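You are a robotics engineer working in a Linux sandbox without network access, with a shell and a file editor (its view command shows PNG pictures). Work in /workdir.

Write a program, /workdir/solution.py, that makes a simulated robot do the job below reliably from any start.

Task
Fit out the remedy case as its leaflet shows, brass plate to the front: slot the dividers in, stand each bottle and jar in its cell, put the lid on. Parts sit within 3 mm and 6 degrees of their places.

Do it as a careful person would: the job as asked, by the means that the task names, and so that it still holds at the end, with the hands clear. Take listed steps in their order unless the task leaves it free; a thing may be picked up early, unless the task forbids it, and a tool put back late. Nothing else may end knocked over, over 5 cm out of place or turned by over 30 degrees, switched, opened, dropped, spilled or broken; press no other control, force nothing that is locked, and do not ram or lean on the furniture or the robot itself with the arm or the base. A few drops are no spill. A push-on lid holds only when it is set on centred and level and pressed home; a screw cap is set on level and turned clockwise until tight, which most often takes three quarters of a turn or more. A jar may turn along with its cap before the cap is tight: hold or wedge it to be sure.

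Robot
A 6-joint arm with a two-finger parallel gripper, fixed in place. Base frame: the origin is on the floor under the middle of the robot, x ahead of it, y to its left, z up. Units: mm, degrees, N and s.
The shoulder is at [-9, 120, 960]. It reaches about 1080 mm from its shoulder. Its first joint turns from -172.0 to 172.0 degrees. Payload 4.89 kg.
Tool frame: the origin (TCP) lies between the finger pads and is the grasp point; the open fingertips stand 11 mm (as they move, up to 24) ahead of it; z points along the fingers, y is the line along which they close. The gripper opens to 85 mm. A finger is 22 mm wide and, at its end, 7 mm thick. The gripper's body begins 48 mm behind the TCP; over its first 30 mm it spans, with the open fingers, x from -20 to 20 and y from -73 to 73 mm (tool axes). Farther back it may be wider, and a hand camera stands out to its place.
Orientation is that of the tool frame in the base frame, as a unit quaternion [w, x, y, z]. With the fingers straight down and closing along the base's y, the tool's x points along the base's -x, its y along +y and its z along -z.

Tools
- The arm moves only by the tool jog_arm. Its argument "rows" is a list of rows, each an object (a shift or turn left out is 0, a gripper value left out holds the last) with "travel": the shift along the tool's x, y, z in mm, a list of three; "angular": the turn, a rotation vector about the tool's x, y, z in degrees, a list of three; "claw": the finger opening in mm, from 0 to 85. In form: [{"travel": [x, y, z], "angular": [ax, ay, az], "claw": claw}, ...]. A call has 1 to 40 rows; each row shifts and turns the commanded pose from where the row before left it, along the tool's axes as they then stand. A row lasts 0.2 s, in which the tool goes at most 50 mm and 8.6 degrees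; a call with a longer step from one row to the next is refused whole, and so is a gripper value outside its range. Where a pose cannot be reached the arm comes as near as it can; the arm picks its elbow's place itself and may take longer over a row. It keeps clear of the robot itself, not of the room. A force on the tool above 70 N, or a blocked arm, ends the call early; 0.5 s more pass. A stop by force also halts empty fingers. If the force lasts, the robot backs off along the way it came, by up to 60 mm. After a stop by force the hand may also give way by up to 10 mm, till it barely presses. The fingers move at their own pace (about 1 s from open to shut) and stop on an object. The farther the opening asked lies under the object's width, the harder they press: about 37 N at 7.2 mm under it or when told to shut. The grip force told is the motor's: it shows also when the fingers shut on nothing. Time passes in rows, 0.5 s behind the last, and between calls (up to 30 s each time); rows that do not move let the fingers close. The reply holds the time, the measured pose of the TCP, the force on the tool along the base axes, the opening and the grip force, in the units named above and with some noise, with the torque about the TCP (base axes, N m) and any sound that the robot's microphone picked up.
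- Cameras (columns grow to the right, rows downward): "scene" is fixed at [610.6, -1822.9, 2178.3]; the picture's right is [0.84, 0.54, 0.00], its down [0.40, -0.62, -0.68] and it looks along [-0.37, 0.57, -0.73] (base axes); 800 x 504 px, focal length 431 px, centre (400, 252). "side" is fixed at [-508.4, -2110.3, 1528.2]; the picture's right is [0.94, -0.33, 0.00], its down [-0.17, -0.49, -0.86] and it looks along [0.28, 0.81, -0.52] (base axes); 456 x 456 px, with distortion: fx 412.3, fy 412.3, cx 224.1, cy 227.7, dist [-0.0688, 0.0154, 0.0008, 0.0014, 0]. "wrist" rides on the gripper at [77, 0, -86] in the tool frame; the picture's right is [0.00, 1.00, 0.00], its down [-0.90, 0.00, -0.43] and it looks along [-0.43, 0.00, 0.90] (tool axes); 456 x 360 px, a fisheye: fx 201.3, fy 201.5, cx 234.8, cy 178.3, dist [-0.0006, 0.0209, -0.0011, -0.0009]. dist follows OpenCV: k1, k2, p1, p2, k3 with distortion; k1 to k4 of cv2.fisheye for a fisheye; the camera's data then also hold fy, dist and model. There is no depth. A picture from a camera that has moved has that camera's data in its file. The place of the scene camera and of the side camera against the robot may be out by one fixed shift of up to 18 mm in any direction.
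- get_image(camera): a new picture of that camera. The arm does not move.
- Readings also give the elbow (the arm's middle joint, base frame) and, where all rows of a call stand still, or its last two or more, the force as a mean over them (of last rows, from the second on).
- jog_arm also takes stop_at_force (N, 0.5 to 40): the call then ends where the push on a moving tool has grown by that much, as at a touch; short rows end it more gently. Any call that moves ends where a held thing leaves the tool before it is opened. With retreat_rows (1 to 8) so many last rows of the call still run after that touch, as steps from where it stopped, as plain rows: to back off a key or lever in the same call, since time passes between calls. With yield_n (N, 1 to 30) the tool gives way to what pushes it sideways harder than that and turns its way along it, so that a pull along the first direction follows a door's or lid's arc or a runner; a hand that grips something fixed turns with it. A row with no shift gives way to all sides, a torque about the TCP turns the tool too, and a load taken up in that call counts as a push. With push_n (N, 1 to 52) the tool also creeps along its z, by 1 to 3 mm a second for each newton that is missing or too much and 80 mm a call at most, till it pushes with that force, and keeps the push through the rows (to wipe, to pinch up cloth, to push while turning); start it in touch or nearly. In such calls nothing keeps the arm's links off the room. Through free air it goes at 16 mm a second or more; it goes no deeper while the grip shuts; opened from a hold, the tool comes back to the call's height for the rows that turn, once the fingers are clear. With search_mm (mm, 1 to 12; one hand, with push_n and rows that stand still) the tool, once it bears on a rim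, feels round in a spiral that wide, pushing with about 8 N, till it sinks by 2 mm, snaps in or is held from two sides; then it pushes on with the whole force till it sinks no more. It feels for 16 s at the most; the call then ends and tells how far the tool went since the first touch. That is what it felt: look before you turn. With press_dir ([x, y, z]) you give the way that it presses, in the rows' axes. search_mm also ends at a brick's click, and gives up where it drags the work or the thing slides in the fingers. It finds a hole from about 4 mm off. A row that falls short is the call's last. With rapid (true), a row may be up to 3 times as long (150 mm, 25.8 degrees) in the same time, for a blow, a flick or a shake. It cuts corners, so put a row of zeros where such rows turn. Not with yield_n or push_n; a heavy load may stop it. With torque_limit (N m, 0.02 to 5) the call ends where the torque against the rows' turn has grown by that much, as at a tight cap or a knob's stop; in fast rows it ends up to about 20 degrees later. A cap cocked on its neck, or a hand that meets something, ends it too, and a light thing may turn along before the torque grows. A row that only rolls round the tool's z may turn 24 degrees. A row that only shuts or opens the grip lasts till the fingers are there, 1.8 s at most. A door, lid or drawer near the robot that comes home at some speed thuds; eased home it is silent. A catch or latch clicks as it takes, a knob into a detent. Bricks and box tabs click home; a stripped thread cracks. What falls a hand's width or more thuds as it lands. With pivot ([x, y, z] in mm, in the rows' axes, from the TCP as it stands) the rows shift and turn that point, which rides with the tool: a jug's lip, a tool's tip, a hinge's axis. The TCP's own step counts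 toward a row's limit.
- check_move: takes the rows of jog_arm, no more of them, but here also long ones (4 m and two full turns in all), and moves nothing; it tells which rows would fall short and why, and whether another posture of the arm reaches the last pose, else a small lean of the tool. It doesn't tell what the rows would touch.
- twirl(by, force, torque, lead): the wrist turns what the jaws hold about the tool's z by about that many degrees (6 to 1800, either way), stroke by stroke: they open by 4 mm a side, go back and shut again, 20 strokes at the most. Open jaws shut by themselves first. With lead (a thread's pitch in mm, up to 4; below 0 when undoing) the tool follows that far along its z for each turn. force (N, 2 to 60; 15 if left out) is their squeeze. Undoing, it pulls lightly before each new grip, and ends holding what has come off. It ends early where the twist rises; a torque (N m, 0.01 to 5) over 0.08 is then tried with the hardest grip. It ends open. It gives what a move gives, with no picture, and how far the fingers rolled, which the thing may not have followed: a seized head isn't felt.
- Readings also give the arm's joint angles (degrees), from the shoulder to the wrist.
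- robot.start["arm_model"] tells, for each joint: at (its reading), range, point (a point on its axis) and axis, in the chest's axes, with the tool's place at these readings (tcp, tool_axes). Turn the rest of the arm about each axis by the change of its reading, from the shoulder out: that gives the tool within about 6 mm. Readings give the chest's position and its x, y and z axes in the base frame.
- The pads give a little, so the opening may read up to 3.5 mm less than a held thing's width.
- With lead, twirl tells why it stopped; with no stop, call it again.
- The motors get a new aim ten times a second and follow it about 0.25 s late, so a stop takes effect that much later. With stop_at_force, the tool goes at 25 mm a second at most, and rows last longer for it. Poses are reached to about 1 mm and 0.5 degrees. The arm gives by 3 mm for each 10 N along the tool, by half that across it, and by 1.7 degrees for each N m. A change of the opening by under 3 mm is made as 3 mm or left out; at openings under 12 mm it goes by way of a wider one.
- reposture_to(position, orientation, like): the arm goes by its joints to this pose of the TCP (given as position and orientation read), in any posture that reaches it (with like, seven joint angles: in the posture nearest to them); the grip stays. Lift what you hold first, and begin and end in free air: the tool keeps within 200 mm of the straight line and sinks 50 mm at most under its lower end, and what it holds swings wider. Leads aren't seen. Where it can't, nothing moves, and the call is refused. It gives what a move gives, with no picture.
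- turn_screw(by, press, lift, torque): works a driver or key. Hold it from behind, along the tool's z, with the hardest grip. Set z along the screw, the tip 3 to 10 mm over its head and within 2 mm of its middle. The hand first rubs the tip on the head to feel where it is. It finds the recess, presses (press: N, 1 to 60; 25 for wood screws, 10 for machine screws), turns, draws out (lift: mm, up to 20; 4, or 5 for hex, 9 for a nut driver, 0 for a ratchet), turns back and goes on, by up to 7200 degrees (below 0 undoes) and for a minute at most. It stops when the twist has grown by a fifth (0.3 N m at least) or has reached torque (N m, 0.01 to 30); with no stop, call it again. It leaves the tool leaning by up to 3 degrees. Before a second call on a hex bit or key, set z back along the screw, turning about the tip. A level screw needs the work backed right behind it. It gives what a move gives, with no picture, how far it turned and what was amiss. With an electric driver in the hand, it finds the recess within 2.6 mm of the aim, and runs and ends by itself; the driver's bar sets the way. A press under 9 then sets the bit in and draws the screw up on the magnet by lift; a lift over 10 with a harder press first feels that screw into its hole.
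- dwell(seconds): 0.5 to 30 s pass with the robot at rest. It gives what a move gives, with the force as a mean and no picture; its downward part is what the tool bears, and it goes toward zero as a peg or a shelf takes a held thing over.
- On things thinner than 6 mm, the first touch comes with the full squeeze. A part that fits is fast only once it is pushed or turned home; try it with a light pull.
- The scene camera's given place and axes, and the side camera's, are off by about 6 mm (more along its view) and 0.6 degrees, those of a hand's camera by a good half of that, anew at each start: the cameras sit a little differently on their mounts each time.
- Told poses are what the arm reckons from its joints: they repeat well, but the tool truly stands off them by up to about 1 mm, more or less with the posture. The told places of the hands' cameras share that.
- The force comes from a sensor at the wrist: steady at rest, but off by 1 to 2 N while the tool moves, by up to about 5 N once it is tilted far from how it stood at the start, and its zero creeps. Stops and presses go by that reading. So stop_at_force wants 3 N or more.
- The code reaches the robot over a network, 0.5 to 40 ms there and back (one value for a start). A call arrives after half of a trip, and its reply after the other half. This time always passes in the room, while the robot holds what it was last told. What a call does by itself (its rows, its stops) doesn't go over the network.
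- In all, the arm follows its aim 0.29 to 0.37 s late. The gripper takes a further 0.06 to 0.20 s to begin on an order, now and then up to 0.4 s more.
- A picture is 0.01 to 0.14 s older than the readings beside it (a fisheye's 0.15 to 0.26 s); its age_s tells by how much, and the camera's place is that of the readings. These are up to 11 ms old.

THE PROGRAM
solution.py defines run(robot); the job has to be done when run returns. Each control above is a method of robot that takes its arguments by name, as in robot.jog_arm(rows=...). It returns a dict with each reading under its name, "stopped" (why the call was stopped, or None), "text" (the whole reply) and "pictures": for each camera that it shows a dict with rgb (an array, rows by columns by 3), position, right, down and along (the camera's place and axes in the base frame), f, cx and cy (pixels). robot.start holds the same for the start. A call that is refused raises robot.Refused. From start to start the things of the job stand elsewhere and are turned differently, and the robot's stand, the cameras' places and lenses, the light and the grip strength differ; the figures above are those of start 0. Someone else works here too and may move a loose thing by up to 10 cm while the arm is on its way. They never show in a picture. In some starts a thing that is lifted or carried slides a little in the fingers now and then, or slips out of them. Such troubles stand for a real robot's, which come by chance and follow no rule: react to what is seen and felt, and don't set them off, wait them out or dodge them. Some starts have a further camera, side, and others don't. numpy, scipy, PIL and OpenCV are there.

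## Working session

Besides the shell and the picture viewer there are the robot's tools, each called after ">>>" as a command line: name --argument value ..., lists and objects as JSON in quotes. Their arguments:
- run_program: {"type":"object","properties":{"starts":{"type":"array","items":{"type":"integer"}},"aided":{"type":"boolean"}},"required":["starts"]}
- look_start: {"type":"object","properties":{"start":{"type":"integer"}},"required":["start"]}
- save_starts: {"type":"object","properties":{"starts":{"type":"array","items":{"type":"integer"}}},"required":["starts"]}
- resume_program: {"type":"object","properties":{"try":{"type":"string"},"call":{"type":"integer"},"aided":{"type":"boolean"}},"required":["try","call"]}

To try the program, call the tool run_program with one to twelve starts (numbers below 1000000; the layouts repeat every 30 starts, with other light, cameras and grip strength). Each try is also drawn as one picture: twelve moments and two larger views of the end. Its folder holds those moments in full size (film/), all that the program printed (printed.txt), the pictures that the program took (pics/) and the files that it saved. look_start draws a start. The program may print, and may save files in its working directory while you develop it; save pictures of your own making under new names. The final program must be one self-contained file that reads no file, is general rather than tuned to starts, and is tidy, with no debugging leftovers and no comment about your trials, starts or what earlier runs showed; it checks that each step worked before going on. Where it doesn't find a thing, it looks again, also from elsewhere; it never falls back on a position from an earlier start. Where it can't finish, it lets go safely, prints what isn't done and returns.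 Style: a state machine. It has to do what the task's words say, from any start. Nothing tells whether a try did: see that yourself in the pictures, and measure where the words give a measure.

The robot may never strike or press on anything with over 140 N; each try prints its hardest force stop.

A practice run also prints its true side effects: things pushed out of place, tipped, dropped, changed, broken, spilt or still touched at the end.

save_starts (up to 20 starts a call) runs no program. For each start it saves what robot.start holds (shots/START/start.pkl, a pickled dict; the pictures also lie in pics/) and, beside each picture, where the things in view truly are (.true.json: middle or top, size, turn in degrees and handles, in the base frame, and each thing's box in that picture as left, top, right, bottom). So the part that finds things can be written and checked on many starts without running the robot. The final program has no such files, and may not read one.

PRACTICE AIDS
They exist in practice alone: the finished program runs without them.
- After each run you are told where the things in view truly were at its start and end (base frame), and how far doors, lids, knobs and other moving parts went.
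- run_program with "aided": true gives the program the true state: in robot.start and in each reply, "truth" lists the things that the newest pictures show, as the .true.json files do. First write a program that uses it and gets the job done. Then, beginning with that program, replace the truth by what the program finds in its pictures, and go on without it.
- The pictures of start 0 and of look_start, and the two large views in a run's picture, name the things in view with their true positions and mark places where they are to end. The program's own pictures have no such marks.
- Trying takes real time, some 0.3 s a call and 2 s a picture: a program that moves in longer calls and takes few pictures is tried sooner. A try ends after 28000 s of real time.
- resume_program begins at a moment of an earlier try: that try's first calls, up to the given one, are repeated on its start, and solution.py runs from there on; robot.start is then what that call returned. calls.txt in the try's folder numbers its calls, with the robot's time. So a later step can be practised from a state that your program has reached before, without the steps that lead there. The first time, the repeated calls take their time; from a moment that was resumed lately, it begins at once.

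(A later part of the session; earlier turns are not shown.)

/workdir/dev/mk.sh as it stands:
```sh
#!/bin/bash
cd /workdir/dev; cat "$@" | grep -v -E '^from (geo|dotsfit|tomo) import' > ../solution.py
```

```bash
cd /workdir; ls; ls src; wc -l src/*.py; cat src/mk.sh
```

```text
bak4
bak5
dev
pics
runs
shots
solution.py
src
start0
v
W.npy
a_head.py
b_geom.py
c_vision.py
cals.pkl
cals.py
d_things.py
e_arm.py
ed.py
f2.sh
f_parts.py
f_stray.py
g_job.py
hard.txt
lib.py
mk.sh
more_cases.txt
rec.py
summ.py
t_a.py
t_board.py
t_c1.py
t_c2.py
t_c3.py
t_c4.py
t_cal.py
t_case.py
t_chg.py
t_d.py
t_dims.py
t_dims2.py
t_dims3.py
t_f0.py
t_f1.py
t_f2.py
t_f3.py
t_f4.py
t_h.py
t_h2.py
t_l1.py
t_l2.py
t_leaf.py
t_learn.py
t_list.py
t_mine.py
t_p1.py
t_ph.py
t_prof.py
t_r.py
t_scan.py
t_show.py
t_v1.py
t_v2.py
t_v3.py
t_v4.py
t_v5.py
t_v6.py
t_v7.py
t_vac.py
x_dev.py
x_drop.py
x_peek.py
x_reach.py
    18 src/a_head.py
    70 src/b_geom.py
   247 src/c_vision.py
     9 src/cals.py
   240 src/d_things.py
   188 src/e_arm.py
     8 src/ed.py
   243 src/f_parts.py
   369 src/f_stray.py
   509 src/g_job.py
    53 src/lib.py
    12 src/rec.py
    22 src/summ.py
    13 src/t_a.py
     9 src/t_board.py
     8 src/t_c1.py
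    18 src/t_c2.py
    27 src/t_c3.py
    25 src/t_c4.py
    12 src/t_cal.py
    11 src/t_case.py
    10 src/t_chg.py
    20 src/t_d.py
    22 src/t_dims.py
    32 src/t_dims2.py
    19 src/t_dims3.py
    91 src/t_f0.py
    31 src/t_f1.py
    25 src/t_f2.py
    20 src/t_f3.py
    11 src/t_f4.py
    29 src/t_h.py
     9 src/t_h2.py
     9 src/t_l1.py
    13 src/t_l2.py
    10 src/t_leaf.py
    13 src/t_learn.py
    19 src/t_list.py
    56 src/t_mine.py
    14 src/t_p1.py
    10 src/t_ph.py
    14 src/t_prof.py
    15 src/t_r.py
    13 src/t_scan.py
    10 src/t_show.py
    11 src/t_v1.py
    28 src/t_v2.py
    15 src/t_v3.py
    12 src/t_v4.py
    28 src/t_v5.py
    24 src/t_v6.py
    30 src/t_v7.py
    10 src/t_vac.py
   104 src/x_dev.py
    23 src/x_drop.py
     9 src/x_peek.py
    18 src/x_reach.py
  2938 total
#!/bin/bash
cd /workdir/src; cat [a-g]_*.py "$@" > ../solution.py; python -c "import ast;ast.parse(open('/workdir/solution.py').read())"
```

```bash
cd /workdir/src; cat a_head.py b_geom.py e_arm.py
```

```text
"""Fit out the remedy case: short dividers, long divider, bottles, jars, lid.

Everything is found with the wrist camera, by matching known outlines to the edges in its pictures.
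Poses are 4 x 4 matrices in the base frame; units are mm, degrees and N. A thing's own frame has its
origin in the middle of its underside, z up. The case's x points from its brass plate to its back.
"""
from dataclasses import dataclass
from functools import cache
from itertools import product
from operator import itemgetter

import cv2
import numpy as np
from numpy.linalg import inv, norm
from scipy import ndimage
from scipy.optimize import least_squares, linear_sum_assignment
from scipy.spatial.transform import Rotation


# ---------------------------------------------------------------------------------------------- poses

X, Y, Z = np.eye(3)
first = itemgetter(0)


def frame(at=(0, 0, 0), yaw=0.0, pitch=0.0, roll=0.0):
    pose = np.eye(4)
    pose[:3, :3] = Rotation.from_euler('ZYX', [yaw, pitch, roll], degrees=True).as_matrix()
    pose[:3, 3] = at
    return pose


def nudge(step):
    """The pose for a shift and a rotation vector, given as six numbers."""
    pose = frame(step[:3])
    pose[:3, :3] = Rotation.from_rotvec(step[3:6], degrees=True).as_matrix()
    return pose


def difference(start, end):
    """Shift and rotation vector that lead from one pose to another, in the first one's axes."""
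    step = inv(start) @ end
    return np.r_[step[:3, 3], Rotation.from_matrix(step[:3, :3]).as_rotvec(degrees=True)]


def halfway(start, end):
    return start @ nudge(difference(start, end) / 2)


def carry(pose, points):
    return np.asarray(points, float) @ pose[:3, :3].T + pose[:3, 3]


def origin(pose):
    return pose[:3, 3]


def heading(pose):
    return np.degrees(np.arctan2(-pose[0, 1], pose[1, 1]))


def raised(pose, by):
    return frame(by * Z) @ pose


def turned(pose, rotation, pivot):
    return nudge(np.r_[pivot, rotation]) @ frame(-pivot) @ pose


def gap(one, other):
    """Level distance between two poses."""
    return norm(origin(one)[:2] - origin(other)[:2])


def hand(at, yaw=0.0, tilt=0.0, roll=0.0):
    """Tool pose with the fingers down. A positive tilt lowers the camera's side."""
    return frame(at, yaw, -tilt, roll) @ np.diag([-1.0, 1.0, -1.0, 1.0])


def block(pose, half, height):
    """The corners of a box that stands at a pose."""
    return carry(pose, list(product((-half[0], half[0]), (-half[1], half[1]), (0, height))))


def lattice(corner, opposite, spacing):
    """Points that fill a box, at most so far apart."""
    counts = np.ceil(abs(np.subtract(opposite, corner)) / spacing - 0.25).astype(int) + 1
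    return np.stack(np.meshgrid(*map(np.linspace, corner, opposite, counts)), -1).reshape(-1, 3)

# ------------------------------------------------------------------------------------------------ arm

TIP = 24.0                                   # the shut fingertips stand this far ahead of the TCP
WIDEST = 85.0                                # opening of the fingers
CAMERA = np.array([77.0, 0.0, -86.0])        # place of the wrist camera in the tool frame
HAND_CORNERS = np.array([(x, y, TIP) for x in (-11, 11) for y in (-30, 30)]
                        + [(x, y, -48) for x in (-20, 20) for y in (-73, 73)]
                        + [(105, y, -66) for y in (-25, 25)])
GIVE = 0.15                                  # of the arm across the tool, in mm for each N
HEADROOM = 104.0                             # over the mat, clear of all that stands on it till the lid is on


class Trouble(Exception):
    """A step did not work out."""


class Dropped(Trouble):
    """The held part has left the fingers."""


class Missing(Trouble):
    """A thing is not where it was expected."""


class Stuck(Trouble):
    """A part that was let go in the case is not home."""


def tip(opening):
    """How far the fingertips stand ahead of the TCP."""
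    return TIP - 13.0 * (opening / WIDEST) ** 2.6


@cache
def hand_shape(opening):
    """Points that fill the fingers, their links, the gripper's body, the wrist and the camera."""
    inner, end = opening / 2, tip(opening)
    fingers = np.vstack([lattice((-width, inner, end - start - length), (width, inner + thick, end - start), 7.0)
                         for start, length, width, thick in ((0, 20, 11, 7), (22, 12, 11, 14), (36, 7, 13, 23),
                                                             (46, 26, 18, 32))])
    rest = (((-20, -68, -78), (20, 68, -48)), ((-45, -45, -200), (45, 45, -80)), ((25, -27, -110), (107, 27, -62)))
    return np.vstack([fingers, fingers * (1, -1, 1)] + [lattice(*corners, 7.0) for corners in rest])


def drawn_back(pose, by):
    """The pose, shifted toward the robot."""
    return frame(-by * np.r_[origin(pose)[:2], 0] / norm(origin(pose)[:2])) @ pose


def at_ease(pose):
    """The tool pose at the same place with the fingers down and the camera toward the robot."""
    return hand(origin(pose), np.degrees(np.arctan2(pose[1, 3], pose[0, 3])))


def lean(tool):
    """How far the fingers point away from straight down."""
    return np.degrees(np.arccos(np.clip(-tool[2, 2], -1, 1)))


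def leant(tool, factor):
    """The tool pose with its lean scaled by a factor."""
    axis = np.cross(tool[:3, 2], Z)
    return turned(tool, (factor - 1) * lean(tool) * axis / (norm(axis) + 1e-9), origin(tool))


def twist(tool):
    return norm(difference(at_ease(tool), tool)[3:])


class Arm:
    """Moves the tool along straight lines between poses and takes pictures."""

    def __init__(self, robot):
        self.robot = robot
        self.note(robot.start)
        self.aim = self.pose                # the commanded pose, from which rows are counted
        self.correction = np.zeros(6)       # of the camera's told place, in its own axes
        self.table = 750.0
        self.headroom = HEADROOM
        self.load = np.zeros((0, 3))        # corners of the held part in the tool frame

    def note(self, reply):
        self.pose = frame(reply['position'])
        self.pose[:3, :3] = Rotation.from_quat(np.roll(reply['orientation'], -1)).as_matrix()
        self.opening = reply['opening']
        self.force = np.array(reply.get('mean force', reply['ft_force']))

    def rows(self, way, step, turn=8.0):
        rows, start = [], self.aim
        for end in way:
            change = difference(start, end)
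            count = int(np.ceil(max(norm(change[:3]) / step, norm(change[3:]) / turn) - 1e-4))
            for i in range(count):
                part = difference(nudge(change * i / count), nudge(change * (i + 1) / count))
                rows.append({'travel': part[:3].tolist(), 'angular': part[3:].tolist()})
            start = end
        return rows or [{}]

    def reaches(self, *way):
        rows = self.rows(way, 400.0, 60.0)
        return 'every row is in reach' in self.robot.check_move(rows=rows)['text']

    def move(self, *way, step=40.0, turn=8.0, touch=None, opening=None, rest=0):
        """Go through the poses, at most step mm a row. With touch, stop at that force and tell whether it came."""
        rows = self.rows(way, step, turn) + [{}] * rest
        if opening is not None:
            rows[0] = dict(rows[0], claw=opening)
        for done in range(0, len(rows), 40):
            reply = self.robot.jog_arm(rows=rows[done:done + 40], **({'stop_at_force': touch} if touch else {}))
            self.note(reply)
            stopped = reply['stopped'] or next((key for key in reply if key.startswith('out of reach')), None)
            if stopped:
                self.aim = self.pose
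                if 'left the tool' in stopped:
                    raise Dropped('the part slipped out of the fingers')
                if 'as much as was asked' in stopped:
                    return True
                raise Trouble(stopped)
        self.aim = way[-1]
        lag = difference(self.aim, self.pose)
        if not touch and (norm(lag[:3]) > 1.2 or norm(lag[3:]) > 0.7):
            self.aim = self.pose
        return False

    def settle(self, pose):
        """Take up what the arm falls short of a pose in free air."""
        for _ in range(4):
            lag = difference(pose, self.pose)
            if abs(lag[:3]).max() < 0.4 and abs(lag[3:]).max() < 0.3:
                break
            self.aim = self.aim @ nudge(0.7 * lag * (abs(lag) > 0.2))
            self.move(pose)

    def grip(self, opening):
        self.note(self.robot.jog_arm(rows=[{'claw': min(opening, WIDEST)}]))

    def ease(self, free_force):
        """Give way along the closing line till the held part no longer bears on the side of its slot."""
        for _ in range(3):
            push = (self.force - free_force) @ self.pose[:3, 1]
            if abs(push) < 1.5:
                break
            self.move(self.aim @ frame((GIVE * push + 0.3 * np.sign(push)) * Y), rest=2)

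    def keep_over(self, corners):
        self.headroom = max(HEADROOM, corners[:, 2].max() + 12 - self.table)

    def clear(self, pose):
        """The pose, raised as far as it takes to pass over everything with the hand and what it holds."""
        lowest = carry(pose, np.vstack([HAND_CORNERS, self.load]))[:, 2].min()
        return raised(pose, max(0.0, self.table + self.headroom - lowest))

    def rise(self):
        top = self.clear(self.aim)
        easier = (self.clear(drawn_back(pose, 15.0)) for pose in (top, leant(top, 0.5), halfway(top, at_ease(top))))
        self.move(next((pose for pose in (top, *easier) if self.reaches(pose)), top), step=15.0)

    def route(self, pose, *beyond):
        """A way over everything to the place above a pose, from which the further poses are in reach; or None."""
        middle = halfway(self.aim, pose)
        for via in (middle, drawn_back(middle, 110.0), drawn_back(at_ease(middle), 50.0), leant(middle, 0.0)):
            way = [self.clear(each) for each in (self.aim, halfway(self.aim, via), via, halfway(via, pose), pose)]
            if self.reaches(*way, *beyond):
                return way
        return None

    def travel(self, pose, **options):
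        way = self.route(pose)
        if way is None:
            raise Trouble('there is no way to a pose')
        self.move(*way, **options)

    def picture(self):
        return View(self.robot.get_image(camera='wrist')['pictures']['wrist'], self.pose, self.correction)

    def look(self, at, distance, yaw, tilt=0.0, roll=0.0, opening=None):
        """Picture of a point, along the fingers. Where that is out of reach, the hand leans back toward the robot."""
        outward = np.r_[at[:2], 0] / norm(at[:2])
        for lean in (0, 8, 16, 24, 32, 42):
            pose = nudge(np.r_[at, lean * np.cross(outward, Z)]) @ hand((0, 0, 0), yaw, tilt, roll)
            pose = pose @ frame(-CAMERA - distance * Z)
            way = self.route(pose)
            if way:
                self.move(*way, opening=opening, rest=1)
                return self.picture()
        raise Trouble('no viewpoint is in reach')
```

```bash
cd /workdir/src; cat f_parts.py f_stray.py
```

```text
# ---------------------------------------------------------------------------------------------- parts

FREE_SPOTS = ((-100, 0), (-100, -40), (100, 0))     # on the mat, in the case's frame
FLAT = frame((0, 20, 8), roll=90)                   # a divider just over such a spot


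class Part:
    """A part of the job: where it is, where it belongs, and how it is seen, held and put in."""
    approach_opening = 20.0      # of the fingers round the part
    shut = 0.0                   # opening asked for to hold it
    well_in = 15.0               # this near its seat, it is guided the rest of the way
    seating_force = 5.0
    second_tries = ()            # shifts to try, one after another, where it does not go in

    def __init__(self, name, goal, half, height, width):
        self.name, self.goal, self.height, self.width = name, goal, height, width
        self.corners = block(np.eye(4), half, height)
        self.pose = None         # where it stands
        self.home = None         # where it is set down if it cannot go in as it is held
        self.left_at = None      # where it was set down, till it is held again
        self.done = False
        self.setbacks = 0

    def top(self, pose):
        return carry(pose, self.height * Z)

    def blocks(self):
        """Its shape for the hand to keep clear of, from the bottom up."""
        return [self.corners]

    def show_pose(self, seat):
        """Where it is held for a last look before it goes in."""
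        return seat

    def measure_held(self, view, pose):
        """How far it is off its expected pose in the fingers."""
        return np.eye(4)

    def enter(self, arm, seat, held):
        """Bring it into the mouth of its seat. Gives the seat as felt, or None if it is blocked."""
        entry = raised(seat, CASE_LIP + 6 + arm.table - origin(seat)[2]) @ inv(held)
        if arm.move(entry, step=5.0, touch=5.0):
            return None
        arm.settle(entry)
        return seat


class Divider(Part):
    second_tries = ((0, 0), (0, 0.9), (0, -0.9))
    half_length: float
    doubt: float                 # how far it may be off along its length as it goes in
    grip_choices: tuple          # place along it, tilt of the hand and lean in the slot

    def __init__(self, name, goal, rack, slot):
        super().__init__(name, goal, (self.half_length, PLATE_HALF_THICK), PLATE_HEIGHT, 3.2)
        self.rack, self.slot = rack, slot
        self.outline = plate_outline(self.half_length)
        self.tried = []          # poses at which it was reached for since it was last held
        self.hunts = 0

    def deep_grip(self, along, tilt):
        """The deepest grip that leaves the fingers inside one cell of the case."""
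        slope, across = np.tan(np.radians(abs(tilt))), 22 * np.cos(np.radians(tilt))
        depth = min(24.0, (32 - across) / max(slope, 1e-3))
        toward_camera = 1.0 if tilt >= 0 else -1.0
        lowest_corner = (along + toward_camera * (depth * slope - across) / 2, 0, self.height - depth)
        return hand(lowest_corner, 0, tilt) @ frame((-11 * toward_camera, 0, -TIP))

    def grips(self, others):
        """Poses in its slot, which lets it lean a little, each with a grip."""
        for along, tilt, lean in self.grip_choices:
            yield self.rack.pose @ self.slot @ frame(4 * Z, roll=lean) @ frame(-4 * Z), self.deep_grip(along, tilt)

    def enter(self, arm, seat, held):
        """Dip the near end behind the lip, bring it up to the wall, and only then lower the far end."""
        dip = 6.0
        slant = np.degrees(np.arcsin(8.0 / self.half_length))

        def tool(inward, rise, slant):
            at_lip = (inward - self.half_length, 0, CASE_LIP - CASE_FLOOR + rise)
            return seat @ frame(at_lip, pitch=-slant) @ frame((self.half_length, 0, -dip)) @ inv(held)

        entry = tool(self.doubt + 1.5, dip + 6, slant)
        if arm.move(arm.clear(entry), step=20.0) or arm.move(entry, step=5.0, touch=5.0):
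            return None
        arm.settle(entry)
        if arm.move(tool(self.doubt + 1.5, 0, slant), step=1.5, touch=4.0):
            return None
        arm.move(tool(-self.doubt, 0, slant), step=0.5, touch=4.0)
        seat = seat @ frame(difference(tool(-1.0, 0, slant) @ held, arm.aim @ held)[0] * X)
        way = [tool(-1.0, 0, slant * share) for share in (0.5, 0)] + [tool(0.0, -5, 0)]
        return None if arm.move(*way, step=1.5, turn=slant / 10, touch=5.0) else seat

    def seen_seated(self, views, seat):
        correction, share = fit(views, seat, self.outline, None, (0, 1.5, 2, 0, 1, 0), pivot=PLATE_HEIGHT * Z)
        return share > 0.4 and abs(origin(correction)[1]) < 2.0

    def press_points(self):
        return [(x, 0, self.height) for x in (20 - self.half_length, self.half_length - 20)]


class ShortDivider(Divider):
    half_length = 40.5
    notches, notch_span = (0,), (20, 40)
    doubt = 1.0
    grip_choices = ((14, 0, 0), (14, 10, 0), (14, 20, 0))

    def stances(self):
        """Lists of poses to set it down in, the most useful first: upright, flat with its top to the front, others."""
        any_yaw = range(-180, 180, 45)
        attitudes = ((np.eye(4), FREE_SPOTS, any_yaw), (FLAT, FREE_SPOTS[:2], (-45, -90, -135)), (FLAT, FREE_SPOTS, any_yaw),
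                     (frame(PLATE_HEIGHT * Z, roll=180), FREE_SPOTS[:2], (-90, 90)))
        return [[frame((*spot, 0), yaw) @ attitude for spot, yaw in product(spots, yaws)] for attitude, spots, yaws in attitudes]

    def show_pose(self, seat):
        return seat @ frame(15 * X)

    def measure_held(self, view, pose):
        correction, share = fit([view], pose, plate_tip_outline(self.half_length), None, (4, 1.5, 0, 0, 0, 0))
        return frame(origin(correction) * X) if share > 0.4 else np.eye(4)


class LongDivider(Divider):
    half_length = 100.5
    notches, notch_span = (-60, -20, 20, 60), (0, 20)
    doubt = 4.0
    grip_choices = ((0, 0, 0), (0, -20, 0), (40, -20, 0), (0, -35, 0), (40, -35, 0), (40, -45, 0), (40, -35, 6),
                    (40, -45, 6))

    def stances(self):
        """Lists of poses to set it down in, the most useful first: upright, slanting out of an end of the case, flat."""
        upright = [frame((x, y, 0), yaw) for (x, y), yaw in product(FREE_SPOTS, (-90, 90))]
        slanting = [[frame((0, 66 * end, CASE_FLOOR + 13), roll=54 * end) @ frame((20, self.half_length * end, 0), -90, roll=90)]
                    for end in (1, -1)]
        return [upright, *slanting, [stance @ FLAT for stance in upright]]


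class Vessel(Part):
    approach_opening = 40.0
    shut = 10.0
    well_in = 28.0
    second_tries = ((0, 0), (2, 0), (-2, 0))

    def __init__(self, name, cell, colour):
        is_bottle = name.endswith('bottle')
        self.shape = BOTTLE if is_bottle else JAR
        self.colours = (colour, AMBER, colour) if is_bottle else (colour, colour, CORK)
        super().__init__(name, frame((*cell, CASE_FLOOR)), (17, 17), self.shape.height, 2 * self.shape.stopper_radius)

    def blocks(self):
        shape = self.shape
        return [circle(height * Z, radius, 12).points
                for radius, height in ((shape.radius, shape.shoulder + 4), (shape.stopper_radius, shape.height))]

    def look(self, arm):
        return arm.look(self.top(self.pose @ frame((-15, 0, 0))), 150.0, heading(self.pose),
                        opening=self.approach_opening)

    def measure(self, views):
        correction, share = fit(views, self.pose, self.shape.outline, None, (6, 6, 0, 0, 0, 0), past_fingers=True)
        pose = self.pose @ correction
        colours = vessel_colours(views, pose, past_fingers=True)
        return pose if share > 0.3 and colour_miss(colours, self.colours) < 0.3 else None

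    def grips(self, others):
        """By the stopper, with the fingers turned away from close neighbours."""
        def room(yaw):
            fingers = carry(self.pose @ frame(yaw=yaw), [(0, 28, 0), (0, -28, 0)])[:, :2]
            return min([28.0] + [norm(fingers - origin(other)[:2], axis=1).min() for other in others])

        for tilt in (0, 10):
            yaw = max((0, 30, -30, 60, -60, 90), key=room)
            yield self.pose, hand((0, 0, self.height - 16), yaw, tilt) @ frame(-TIP * Z)

    def measure_held(self, view, pose):
        correction, share = fit([view], pose, self.shape.outline, None, (3, 1.5, 5, 1.5, 6, 0),
                                pivot=(0, 0, self.height - 8), past_fingers=True)
        return correction if share > 0.35 and gap(correction, np.eye(4)) > 2.0 else np.eye(4)

    def seen_seated(self, views, seat):
        correction, share = fit(views, seat, self.shape.top_outline, None, (4, 4, 6, 0, 0, 0))
        return share > 0.35 and norm(origin(correction)) < 4.5

    def press_points(self):
        return [(0, 0, self.height)]


class Lid(Part):
    approach_opening = 40.0
    well_in = 4.5
    seating_force = 10.0
    second_tries = ((0, 0), (-1.2, 0), (1.2, 0), (0, 1.2), (0, -1.2))

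    def __init__(self):
        super().__init__('lid', frame(CASE_SHOULDER * Z), CASE_HALF, 87.0, 12.0)

    def blocks(self):
        return [block(np.eye(4), CASE_HALF, LID_TOP), block(np.eye(4), (HANDLE_RADIUS, 55), self.height)]

    def look(self, arm):
        return arm.look(carry(self.pose, (0, 0, LID_TOP)), 240.0, heading(self.pose) - 90, opening=self.approach_opening)

    def measure(self, views):
        correction, share = fit(views, self.pose, lid_outline, None, (6, 6, 0, 0, 0, 3))
        pose = self.pose @ correction
        return pose if share > 0.45 and handle_shows(views, pose) else None

    def grips(self, others):
        """By the handle, a round bar, so the hand may lean toward the robot."""
        for lean in (0, 10, 20):
            yield self.pose, frame(HANDLE_HEIGHT * Z, pitch=-lean) @ hand((0, 0, 0), -90) @ frame((0, 0, 18 - TIP))

    def measure_held(self, view, pose):
        correction, share = fit([view], pose, box_outline(CASE_HALF, LID_TOP), None, (3, 5, 5, 5, 5, 3),
                                pivot=HANDLE_HEIGHT * Z)
        return correction if share > 0.55 else np.eye(4)

    def seen_seated(self, views, seat):
        correction, share = fit(views, seat, lid_outline, None, (3, 3, 5, 2, 3, 2), pivot=LID_TOP * Z)
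        return share > 0.45 and norm(carry(correction, self.corners) - self.corners, axis=1).max() < 4.0

    def press_points(self):
        return [(x, y, LID_TOP) for x, y in ((-25, 85), (25, 85), (25, -85), (-25, -85))]


@dataclass(eq=False)
class Rack:
    """A wooden block with slots for dividers; usual is where it tends to stand beside the case."""
    half: tuple
    height: float
    usual: tuple
    pose: np.ndarray = None


def all_parts():
    """The parts in the leaflet's order."""
    short_rack, long_rack = Rack((49.5, 76.0), 13.0, (36, 250, 0)), Rack((12.5, 109.0), 12.0, (128, 250, 0))
    parts = [ShortDivider(f'short divider {n + 1}', frame((0, y, CASE_FLOOR)), short_rack, frame((0, y, 3)))
             for n, y in enumerate((-60, -20, 20, 60))]
    parts.append(LongDivider('long divider', frame(CASE_FLOOR * Z, -90), long_rack, frame(3 * Z, -90)))
    return parts + [Vessel(*entry) for entry in PLAN] + [Lid()]


# ---------------------------------------------------------------------------------- a divider astray

STAND_OFF = 45.0     # the hand comes up to a hold along its fingers, from this far back


class Ground:
    """Heights of the mat and of all that stands on it, on a grid of 1 mm."""
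    SIZE = np.array([800, 1200])

    def __init__(self, middle, blocks):
        """Each block is given by its corners, the last at the level that it sets: a later block may cut into an earlier."""
        self.middle, self.blocks = middle, blocks
        self.to_grid = frame((*self.SIZE / 2, 0)) @ inv(middle)
        heights = np.full(self.SIZE[::-1], -MAT_HEIGHT, np.float32)
        for corners in blocks:
            corners = carry(self.to_grid, corners)
            cv2.fillConvexPoly(heights, cv2.convexHull(np.rint(corners[:, :2]).astype(np.int32)), corners[-1, 2])
        self.least, self.most = cv2.erode(heights, None, iterations=2), cv2.dilate(heights, None, iterations=2)

    @classmethod
    def round_case(cls, case, dividers, others):
        """The mat, the leaflet behind it, the case, the racks, their slots and grooves, and the other parts."""
        blocks = [block(case @ frame((425 + rise, -115, rise + 40)), (200, 305), 0) for rise in range(0, 200, 25)]
        blocks += [block(raised(case, start), half, end - start) for half, start, end in
                   ((MAT_HALF, -MAT_HEIGHT, 0), (CASE_HALF, 0, CASE_SHOULDER), ((45, 105), CASE_SHOULDER, CASE_LIP),
                    ((41, 101), CASE_LIP, 51), ((38, 98), 51, CASE_FLOOR))]
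        blocks += [block(rack.pose, rack.half, rack.height) for rack in {part.rack for part in dividers}]
        for part in dividers:
            depth, half = part.rack.height - origin(part.slot)[2], (part.half_length + 1, PLATE_HALF_THICK)
            blocks += [block(raised(part.rack.pose @ part.slot, depth), half, -depth), block(case @ part.goal, half, 0)]
        return cls(case, blocks + [carry(part.pose, corners) for part in others for corners in part.blocks()])

    def with_block(self, corners):
        return Ground(self.middle, self.blocks + [corners])

    def edges(self):
        """The edges of the blocks that are boxes."""
        boxes = [corners for corners in self.blocks if np.ptp(corners[:, 2]) > 1]
        return joined([line(box[i], box[i + step], Z, int(norm(box[i] - box[i + step])))
                       for box, i, step in product(boxes, range(8), (1, 2, 4)) if not i & step])

    def clearance(self, points, at_best=False):
        """How far the lowest of the points is over the ground, at worst or at best."""
        local = carry(self.to_grid, points)
        column, row = np.moveaxis(np.clip(np.rint(local[..., :2]), 0, self.SIZE - 1).astype(int), -1, 0)
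        return (local[..., 2] - (self.least if at_best else self.most)[row, column]).min(-1)


def change_map(before, after, level):
    """Where two pictures from the same place differ, from 0 to 1."""
    ground = np.mgrid[-150:151:50, -200:201:50, 0:1].reshape(3, -1).T + np.r_[origin(after.pose)[:2], level]
    warp, _ = cv2.findHomography(before.project(ground), after.project(ground))
    aligned = cv2.warpPerspective(before.rgb, warp, after.rgb.shape[1::-1], borderMode=cv2.BORDER_REPLICATE)
    shift, _ = cv2.phaseCorrelate(*(np.log(rgb[20:200, 100:360, 2]) for rgb in (aligned, after.rgb)),
                                  cv2.createHanningWindow((260, 180), cv2.CV_32F))
    if 1.0 < norm(shift) < 30.0:    # the mat has slid on the table
        aligned = ndimage.shift(aligned, (shift[1], shift[0], 0), order=1, mode='nearest')
    old, new = (cv2.GaussianBlur(np.log(rgb), (0, 0), 1.0) for rgb in (aligned, after.rgb))
    new -= np.median((new - old)[60:240, 100:360], axis=(0, 1))
    slack = 0.4 * (cv2.dilate(old, None) - cv2.erode(old, None))
< truncated lines 305-364 >
... for start, end in
                                             ((-1, X - Z), (-1, Z - X), (X - Z, 1), (Z - X, 1))])
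        sides = plate_sides(divider.half_length, divider.notches, divider.notch_span)
        self.edges = joined(sides)
        self.on_side = np.repeat(np.eye(len(sides)), [len(side.points) for side in sides], axis=0)
        self.random = np.random.default_rng(divider.hunts)
        self.changes, vacated = [], []
        for old, new in zip(before, after):
            change = change_map(old, new, origin(ground.middle)[2] + 25)
            pixels = new.project(carry(self.slot, lattice((-self.half[0] - 3, -4, 8), (self.half[0] + 3, 4, 42), 3.0)))
            vacated.extend(read_off(new, change, pixels)[new.shows(pixels)])
            cv2.fillConvexPoly(change, cv2.convexHull(np.rint(pixels).astype(np.int32)), 0.5)
            self.changes.append((new, {blur: cv2.GaussianBlur(change - 0.5, (0, 0), blur) for blur in self.BLURS}))
        self.slot_odds = np.clip(0.62 - np.mean(vacated), 0.04, 0.3)
        self.pictures = [(view, edge_maps(view, self.BLURS, ground.edges())) for view in after]
        self.poses = self.guesses(self.changed_spots())

    def changed_spots(self):
        spots = carry(self.ground.middle, lattice((-150, -160, -10), (230, 400, 110), 5.0))
        spots = spots[self.ground.clearance(spots[:, None], at_best=True) > -1]
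        spots = spots[norm((spots - self.near)[:, :2], axis=1) < self.radius]
        change = sum(read_off(view, cv2.GaussianBlur(maps[self.FINE] + 0.4, (0, 0), 5), view.project(spots))
                     for view, maps in self.changes)
        return spots[np.argsort(-change)[:2500]]

    def guesses(self, spots):
        """Good poses in its slot, where it was last and, in each attitude, on the ground at the spots."""
        scatter = [nudge(step) for step in self.random.normal(0, (6, 2, 4, 6, 5, 1), (1000, 6))]
        groups = [self.slot @ scatter, self.divider.pose @ scatter]
        for spread, roll in self.ATTITUDES:
            angles = self.random.normal((heading(self.slot), 0, roll), spread, (5000, 3))
            angles[::2, 0] += 180
            poses = np.tile(np.eye(4), (len(angles), 1, 1))
            poses[:, :3, :3] = Rotation.from_euler('ZYX', angles, degrees=True).as_matrix()
            poses[:, :3, 3] = self.random.choice(spots, len(poses))
            poses = poses @ frame(-PLATE_MIDDLE)
            rims = carry_all(poses, self.rim)
            poses[:, 2, 3] -= np.clip(0, self.ground.clearance(rims), self.ground.clearance(rims, at_best=True)) - 1
            groups.append(poses)
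        poses = np.vstack([self.climb(poses, (120, 5.0, 4, self.COARSE), (30, 3.0, 8, self.COARSE),
                                      (10, 2.0, 10, self.MEDIUM)) for poses in groups])
        return self.best(np.vstack([poses, poses @ frame(PLATE_HEIGHT * Z, roll=180)]), self.MEDIUM)

    def places(self):
        """The likeliest places, to be looked at from close by."""
        places = []
        for place in carry_all(self.poses, PLATE_MIDDLE[None])[:, 0]:
            if norm((place - self.near)[:2]) < self.radius and all(norm(place - other) > 70 for other in places):
                places.append(place)
        return places[:2]

    def refine(self, place, views):
        """With views of a place from close by: the best score, and its pose."""
        self.pictures[len(self.changes):] = [(view, edge_maps(view, self.BLURS, self.ground.edges())) for view in views]
        poses = np.vstack([self.poses, self.guesses(self.random.normal(place, 30, (2500, 3)))])
        poses = self.climb(poses, (60, 2.0, 12, self.MEDIUM), (16, 1.0, 20, self.FINE), (4, 0.4, 20, self.FINE))
        return self.score(poses, self.FINE)[0], poses[0]

    def best(self, poses, blur):
        """The poses from the best to the worst, without those that are much like a better one."""
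        poses = poses[np.argsort(-self.score(poses, blur))]
        corners = carry_all(poses, self.divider.corners[[0, 1, 4]]).reshape(len(poses), -1)
        return poses[np.sort(np.unique(corners // (4 * blur), axis=0, return_index=True)[1])]

    def climb(self, poses, *stages):
        """In each stage, keep so many poses and try steps of such a size on them. Gives the best pose first."""
        for keep, size, rounds, blur in stages:
            poses = self.best(poses, blur)[:keep]
            for _ in range(rounds):
                steps = self.random.normal(0, size, (6 * len(poses), 6)) * self.random.integers(0, 2, (6 * len(poses), 6))
                steps[::6] = 0
                turns = Rotation.from_rotvec(steps[:, 3:] / self.half[[2, 0, 0]])
                pivots = PLATE_MIDDLE + self.random.uniform(-1, 1, (len(steps), 3)) * self.half
                tries = np.tile(np.eye(4), (len(steps), 1, 1))
                tries[:, :3, :3], tries[:, :3, 3] = turns.as_matrix(), steps[:, :3] + pivots - turns.apply(pivots)
                tries = np.repeat(poses, 6, axis=0) @ tries
                scores = self.score(tries, blur).reshape(-1, 6)
                poses = tries[scores.argmax(1) + 6 * np.arange(len(poses))][np.argsort(-scores.max(1))]
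        return poses

    def score(self, poses, blur):
        return self.likeliness(poses) + self.steadiness(poses) + self.change_score(poses, blur) + self.edge_score(poses, blur)

    def likeliness(self, poses):
        """It tends to be in its slot or where it was set down, and is seldom upside down. It is not where another is."""
        middles, corners = carry_all(poses, PLATE_MIDDLE[None]), carry_all(inv(self.slot) @ poses, self.divider.corners)

        def like(pose):
            return (norm(middles[:, 0] - carry(pose, PLATE_MIDDLE), axis=1) < 12) * (poses[:, :3, 1] @ pose[:3, 1]) ** 8

        over_slot = np.all(abs(corners[..., :2]) < (self.divider.half_length + 20, 9), axis=(1, 2))
        total = self.slot_odds * over_slot * np.clip(1 - corners[..., 2].min(1) / 20, 0, 1)
        total += 0.1 * np.minimum(poses[:, 2, 2], 0) - 0.06 * sum(map(like, self.divider.tried))
        if self.divider.left_at is not None:
            total += 0.2 * like(self.divider.left_at) * (poses[:, :3, 0] @ self.divider.left_at[:3, 0]) ** 8
        total -= 0.6 * np.maximum(1 - norm(middles - self.others, axis=2).min(1, initial=99) / 18, 0)
        return total - (norm((middles[:, 0] - self.near)[:, :2], axis=1) > self.radius)

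    def steadiness(self, poses):
        """It neither sinks into the ground nor floats, and it is borne on all sides of its middle."""
        points = carry_all(poses, np.vstack([self.rim, self.face]))
        gaps = self.ground.clearance(points[:, :, None])
        sunk, aloft = -self.ground.clearance(points, at_best=True) - 1.0, np.maximum(gaps.min(1) - 2.5, 0)
        outward = (points - carry_all(poses, PLATE_MIDDLE[None])) @ circle(0, 1, 8).outward.T
        borne = (outward - 5 * np.maximum(gaps - aloft[:, None] - 3.5, 0)[..., None]).max(1).min(1)
        return -0.01 * (np.maximum(sunk, 0) + aloft + np.clip(-borne - 3, 0, 10))

    def change_score(self, poses, blur):
        """How well it covers what has changed."""
        change, seen = 0.0, 0.0
        for view, maps in self.changes:
            pixels = view.project(carry_all(poses, self.face))
            change += (abs(toward(view, poses)[:, 1]) + 0.3) * read_off(view, maps[blur], pixels).mean(1)
            seen += view.shows(pixels).mean(1)
        return 0.35 * change / np.maximum(seen, 2)

    def edge_score(self, poses, blur):
        """How well all edges fit, with more weight on the two sides that fit worst."""
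        edges, fits, weights, seen = self.edges, 0.0, 0.0, 0.0
        for view, maps in self.pictures:
            pixels, direction = trace(view, poses, edges)
            eye, shown = toward(view, poses), view.shows(pixels)
            in_sight = np.where(eye[:, 1:2] * edges.points[:, 1] > 0, 1, np.clip(1.3 * eye @ edges.outward.T, 0, 1))
            weight = shown * in_sight * (1.0001 - (eye @ edges.along.T) ** 2) ** 0.25 * 2 / len(edges.points)
            fits += weight * read_off(view, maps[blur], pixels, direction) @ self.on_side
            weights, seen = weights + weight @ self.on_side, seen + shown.mean(1)
        worst = np.sort(fits / (weights + 0.02), axis=1)[:, :2]
        return np.sum(fits - 0.055 * weights, axis=1) / np.maximum(seen, len(self.pictures) - 2) + worst.sum(1) / 3


def bedded(divider, pose, ground):
    """The seen pose of a divider, laid on the ground: exactly flat if it is nearly so and nothing props it up."""
    normal, middle = pose[:3, 1] * np.sign(pose[2, 1]), carry(pose, PLATE_MIDDLE)
    flat = turned(pose, np.degrees(np.cross(normal, Z)), middle)
    inside = lattice((5 - divider.half_length, 0, 5), (divider.half_length - 5, 0, PLATE_HEIGHT - 5), 5.0)
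    heights = ground.clearance(carry(flat, inside)[:, None])
    if normal[2] > 0.96 and np.ptp(heights) < 1.5 or normal[2] > 0.992:
        return raised(flat, np.clip(PLATE_HALF_THICK - np.median(heights), -3, 3))
    return raised(pose, np.clip(-ground.clearance(carry(pose, divider.corners), at_best=True), 0, 3))


@dataclass
class Hold:
    """A way to hold a divider: by its faces, pinched between two opposite edges, or under the fingertips."""
    tool: np.ndarray     # in the divider's frame
    width: float
    opening: float
    cost: float

    @property
    def by_faces(self):
        return 0 < self.width < PLATE_HEIGHT

    def fits(self, ground, pose, back=0.0):
        """Whether the hand has room, open and shut. In a pinch the fingertips may come down to the ground."""
        tool = pose @ self.tool @ frame(-(back or (0.0 if self.by_faces else 5.0)) * Z)
        openings = (self.opening,) if back else (self.opening, self.width + 2)
        return all(ground.clearance(carry(tool, hand_shape(opening))) > 2.5 for opening in openings)

    def before(self, pose):
        return pose @ self.tool @ frame(-STAND_OFF * Z)


def face_holds(half_length):
    for tilt, share, z, opening in product(range(-180, 180, 15), (0, -0.35, 0.35, -0.7, 0.7, -0.9, 0.9), (4, 12, 28, 36),
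                                           (20.0, 12.0)):
        inset = min((1 - abs(share)) * half_length, z, PLATE_HEIGHT - z)
        cost = abs(share) + (12 - inset) / 8 + (20 - opening) / 4
        yield Hold(hand((share * half_length, 0, z), 0, tilt) @ frame(-12 * Z), 3.2, opening, cost)


def pinches(square, width, opening, tilts, skews, cost):
    """Pinches like a square one: with the hand tilted, with one finger deeper, or with the corners of the fingertips."""
    for tilt, skew, corner in product(tilts, skews, (0, -9, 9)):
        deeper = 1.5 + abs(np.radians(skew)) * width / 2
        tool = square @ frame(pitch=-tilt, roll=skew) @ frame((corner, 0, deeper - tip(opening)))
        yield Hold(tool, width, opening, cost + abs(skew) / 3 + abs(corner) / 9 + abs(np.sin(np.radians(2 * tilt))))


@cache
def all_holds(half_length):
    holds, middle = list(face_holds(half_length)), PLATE_HEIGHT / 2
    for share in (0, -0.25, 0.25, -0.5, 0.5, -0.85, 0.85):
        if 2 * half_length < WIDEST:
            holds += pinches(hand((0, 0, middle * (1 + share)), 90), 2 * half_length, WIDEST, range(-180, 180, 15),
                             (0, -10, 10), 2 + 3 * share ** 2)
        for face, yaw, opening in product((-90, 90), (0, 180), (52.0, 46.0)):
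            holds += pinches(frame((share * half_length, 0, middle), roll=face) @ hand((0, 0, 0), yaw), PLATE_HEIGHT, opening,
                             (0, -20, 20), range(-20, 21, 5), 3 * share ** 2 + (52 - opening) / 6)
    room = (half_length + 1.0, 4.0, middle + 1.0)
    return [hold for hold in holds
            if not np.all(abs(carry(hold.tool, hand_shape(hold.opening)) - middle * Z) < room, axis=1).any()]


def plan_move(arm, ground, divider, holds, stances):
    """A hold that takes the divider from where it lies to one of the stances, which differ only in place and yaw.

    Gives the divider's pose as the hold counts it, the hold and the stance; or None.
    """
    with_divider = ground.with_block(carry(divider.pose, divider.corners))
    options = []
    for pose, hold in product((divider.pose, divider.pose @ frame(yaw=180)), holds):
        leans = np.array([lean(pose @ hold.tool), lean(stances[0] @ hold.tool)])
        if leans.max() < 68:
            options.append((hold.cost + np.sum((leans / 30) ** 2) + (twist(pose @ hold.tool) / 100) ** 2, pose, hold))
    refused = set()

    def reaches(tool, *way):
        attitude = np.rint(10 * tool[:3, :3]).astype(int).tobytes(), tuple(origin(tool) // 150)
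        if attitude not in refused and not arm.route(*way):
            refused.add(attitude)
        return attitude not in refused

    for _, pose, hold in sorted(options, key=first):
        if not (hold.fits(ground, pose) and hold.fits(ground, pose, 20.0) and hold.fits(with_divider, pose, STAND_OFF)):
            continue
        tool = pose @ hold.tool
        fetch = [hold.before(pose), hold.before(pose), tool @ frame(8 * Z), leant(tool, 1.1), raised(tool, HEADROOM + 20)]
        for stance in sorted(stances, key=lambda stance: twist(stance @ hold.tool)):
            goal = stance @ hold.tool
            back = leant(hold.before(stance), 1.1)
            if (hold.fits(ground, stance) and reaches(tool, *fetch)
                    and reaches(goal, *fetch, raised(goal, HEADROOM + 20), goal, back, raised(back, HEADROOM))):
                return pose, hold, stance
    return None


def plan_drag(arm, ground, divider):
    """Like plan_move, for sliding a lying divider under the fingertips to the nearest place where it can be pinched."""
    presses = [Hold(frame(PLATE_MIDDLE, roll=face) @ hand(PLATE_HALF_THICK * Z, yaw, tilt) @ frame(-tip(opening) * Z),
                    0.0, opening, (abs(tilt) - opening) / 10)
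               for face, yaw, tilt, opening in product((-90, 90), range(0, 360, 30), (0, 20, -20), (36.0, 16.0, 0.0))
               if opening * abs(np.cos(np.radians(yaw))) < 20]
    grips = [hold for hold in all_holds(divider.half_length)
             if not hold.by_faces and lean(divider.pose @ hold.tool) < 45]
    face = lattice((-divider.half_length, 0, 0), (divider.half_length, 0, PLATE_HEIGHT), 5.0)
    centre = carry(divider.pose, PLATE_MIDDLE)

    def slid(x, y, yaw):
        return frame(centre + ground.middle[:3, :3] @ (x, y, 0), yaw) @ frame(-centre) @ divider.pose

    def room(pose):
        return ground.clearance(carry(pose, face), at_best=True)

    for step in sorted(product(range(-64, 65, 16), range(-64, 65, 16), range(-30, 31, 10)), key=norm)[1:]:
        if min(room(slid(*np.multiply(step, share))) for share in (0.3, 0.6, 1.0, 1.3)) > min(room(divider.pose), 0) - 0.5:
            if any(hold.fits(ground, slid(*step)) for hold in grips):
                return plan_move(arm, ground, divider, presses, [slid(*np.multiply(step, 1.3))])
    return None
```

```bash
cd /workdir/src; sed -n 55,125p f_stray.py
```

```text
    shift, _ = cv2.phaseCorrelate(*(np.log(rgb[20:200, 100:360, 2]) for rgb in (aligned, after.rgb)),
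                                  cv2.createHanningWindow((260, 180), cv2.CV_32F))
    if 1.0 < norm(shift) < 30.0:    # the mat has slid on the table
        aligned = ndimage.shift(aligned, (shift[1], shift[0], 0), order=1, mode='nearest')
    old, new = (cv2.GaussianBlur(np.log(rgb), (0, 0), 1.0) for rgb in (aligned, after.rgb))
    new -= np.median((new - old)[60:240, 100:360], axis=(0, 1))
    slack = 0.4 * (cv2.dilate(old, None) - cv2.erode(old, None))
    change = np.maximum(abs(new - old) - slack, 0).max(-1)
    return change ** 2 / (change ** 2 + (2 * FAINT_EDGE) ** 2)


def trace(view, poses, edges):
    """For each pose, the pixels that edges fall on and which of twelve directions they run in."""
    pixels = view.project(carry_all(poses, edges.points))
    along = view.project(carry_all(poses, edges.points + edges.along)) - pixels
    return pixels, np.rint(np.arctan2(along[..., 1], along[..., 0]) * 12 / np.pi).astype(int) % 12


def edge_maps(view, blurs, known):
    """For each blur and direction, how much an edge stands out at each pixel. The known edges count for less."""
    down, right = np.gradient(cv2.GaussianBlur(np.log(view.rgb), (0, 0), 0.7), axis=(0, 1))
    strength = np.float32([edge_strength(np.cos(angle) * down - np.sin(angle) * right, None)
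                           for angle in np.arange(12) * np.pi / 12])
    strength = np.maximum(strength - 1.5 * np.roll(strength, 6, axis=0), 0)
    pixels, direction = trace(view, np.eye(4)[None], known)
    shown, taken = view.shows(pixels), np.zeros_like(strength)
    taken[(direction[shown], *np.rint(pixels[shown]).astype(int).T[::-1])] = 1
    strength *= (1 - 0.35 * ndimage.maximum_filter(taken, (3, 5, 5), mode='wrap')) / (strength + 0.7 * FAINT_EDGE)

    def blurred(width):
        return ndimage.gaussian_filter(strength, (0, width, width))
    return {blur: blurred(blur) - 0.6 * blurred(blur + 3) for blur in blurs}


def carry_all(poses, points):
    return points @ poses[:, :3, :3].transpose(0, 2, 1) + poses[:, None, :3, 3]


def read_off(view, image, pixels, *layer):
    """Values of a map that was made from a view; 0 where the view shows nothing."""
    shown = view.shows(pixels)
    column, row = np.moveaxis(np.rint(pixels * shown[..., None]).astype(int), -1, 0)
    return shown * image[(*layer, row, column)]


def toward(view, poses):
    """For each pose of a divider, the direction of the camera in its axes."""
    eye = carry_all(inv(poses), origin(view.pose)[None])[:, 0] - PLATE_MIDDLE
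    return eye / norm(eye, axis=1, keepdims=True)


class Hunt:
    """Finds a divider that may lie anywhere and anyhow: tries many poses, and improves on the best ones."""
    COARSE, MEDIUM, FINE = BLURS = (2.5, 1.2, 0.6)
    ATTITUDES = (((6, 12, 4), 0), ((180, 3, 2), 0), ((180, 180, 5), 0), ((180, 180, 180), 0), ((180, 1, 1), 90),
                 ((6, 6, 90), 90))      # how widely yaw, pitch and roll are spread, and the roll in the middle

    def __init__(self, divider, others, ground, before, after):
        """It is looked for near its last known pose, till that has failed twice."""
        self.divider, self.ground = divider, ground
        self.slot = divider.rack.pose @ divider.slot
        self.others = np.reshape([carry(other.pose, PLATE_MIDDLE + x * X) for other in others
                                  for x in np.arange(10 - other.half_length, other.half_length, 10)], (-1, 3))
        self.near, self.radius = carry(divider.pose, PLATE_MIDDLE), 140.0 if len(divider.tried) < 2 else 1000.0
        self.half = np.array([divider.half_length, 0, PLATE_HEIGHT / 2])
        self.face = PLATE_MIDDLE + lattice(1 - self.half, self.half - 1, 11.0) * (1, 0, 1)
        self.rim = PLATE_MIDDLE + np.vstack([lattice(self.half * start, self.half * end, 5.0) for start, end in
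                                             ((-1, X - Z), (-1, Z - X), (X - Z, 1), (Z - X, 1))])
        sides = plate_sides(divider.half_length, divider.notches, divider.notch_span)
        self.edges = joined(sides)
        self.on_side = np.repeat(np.eye(len(sides)), [len(side.points) for side in sides], axis=0)
```

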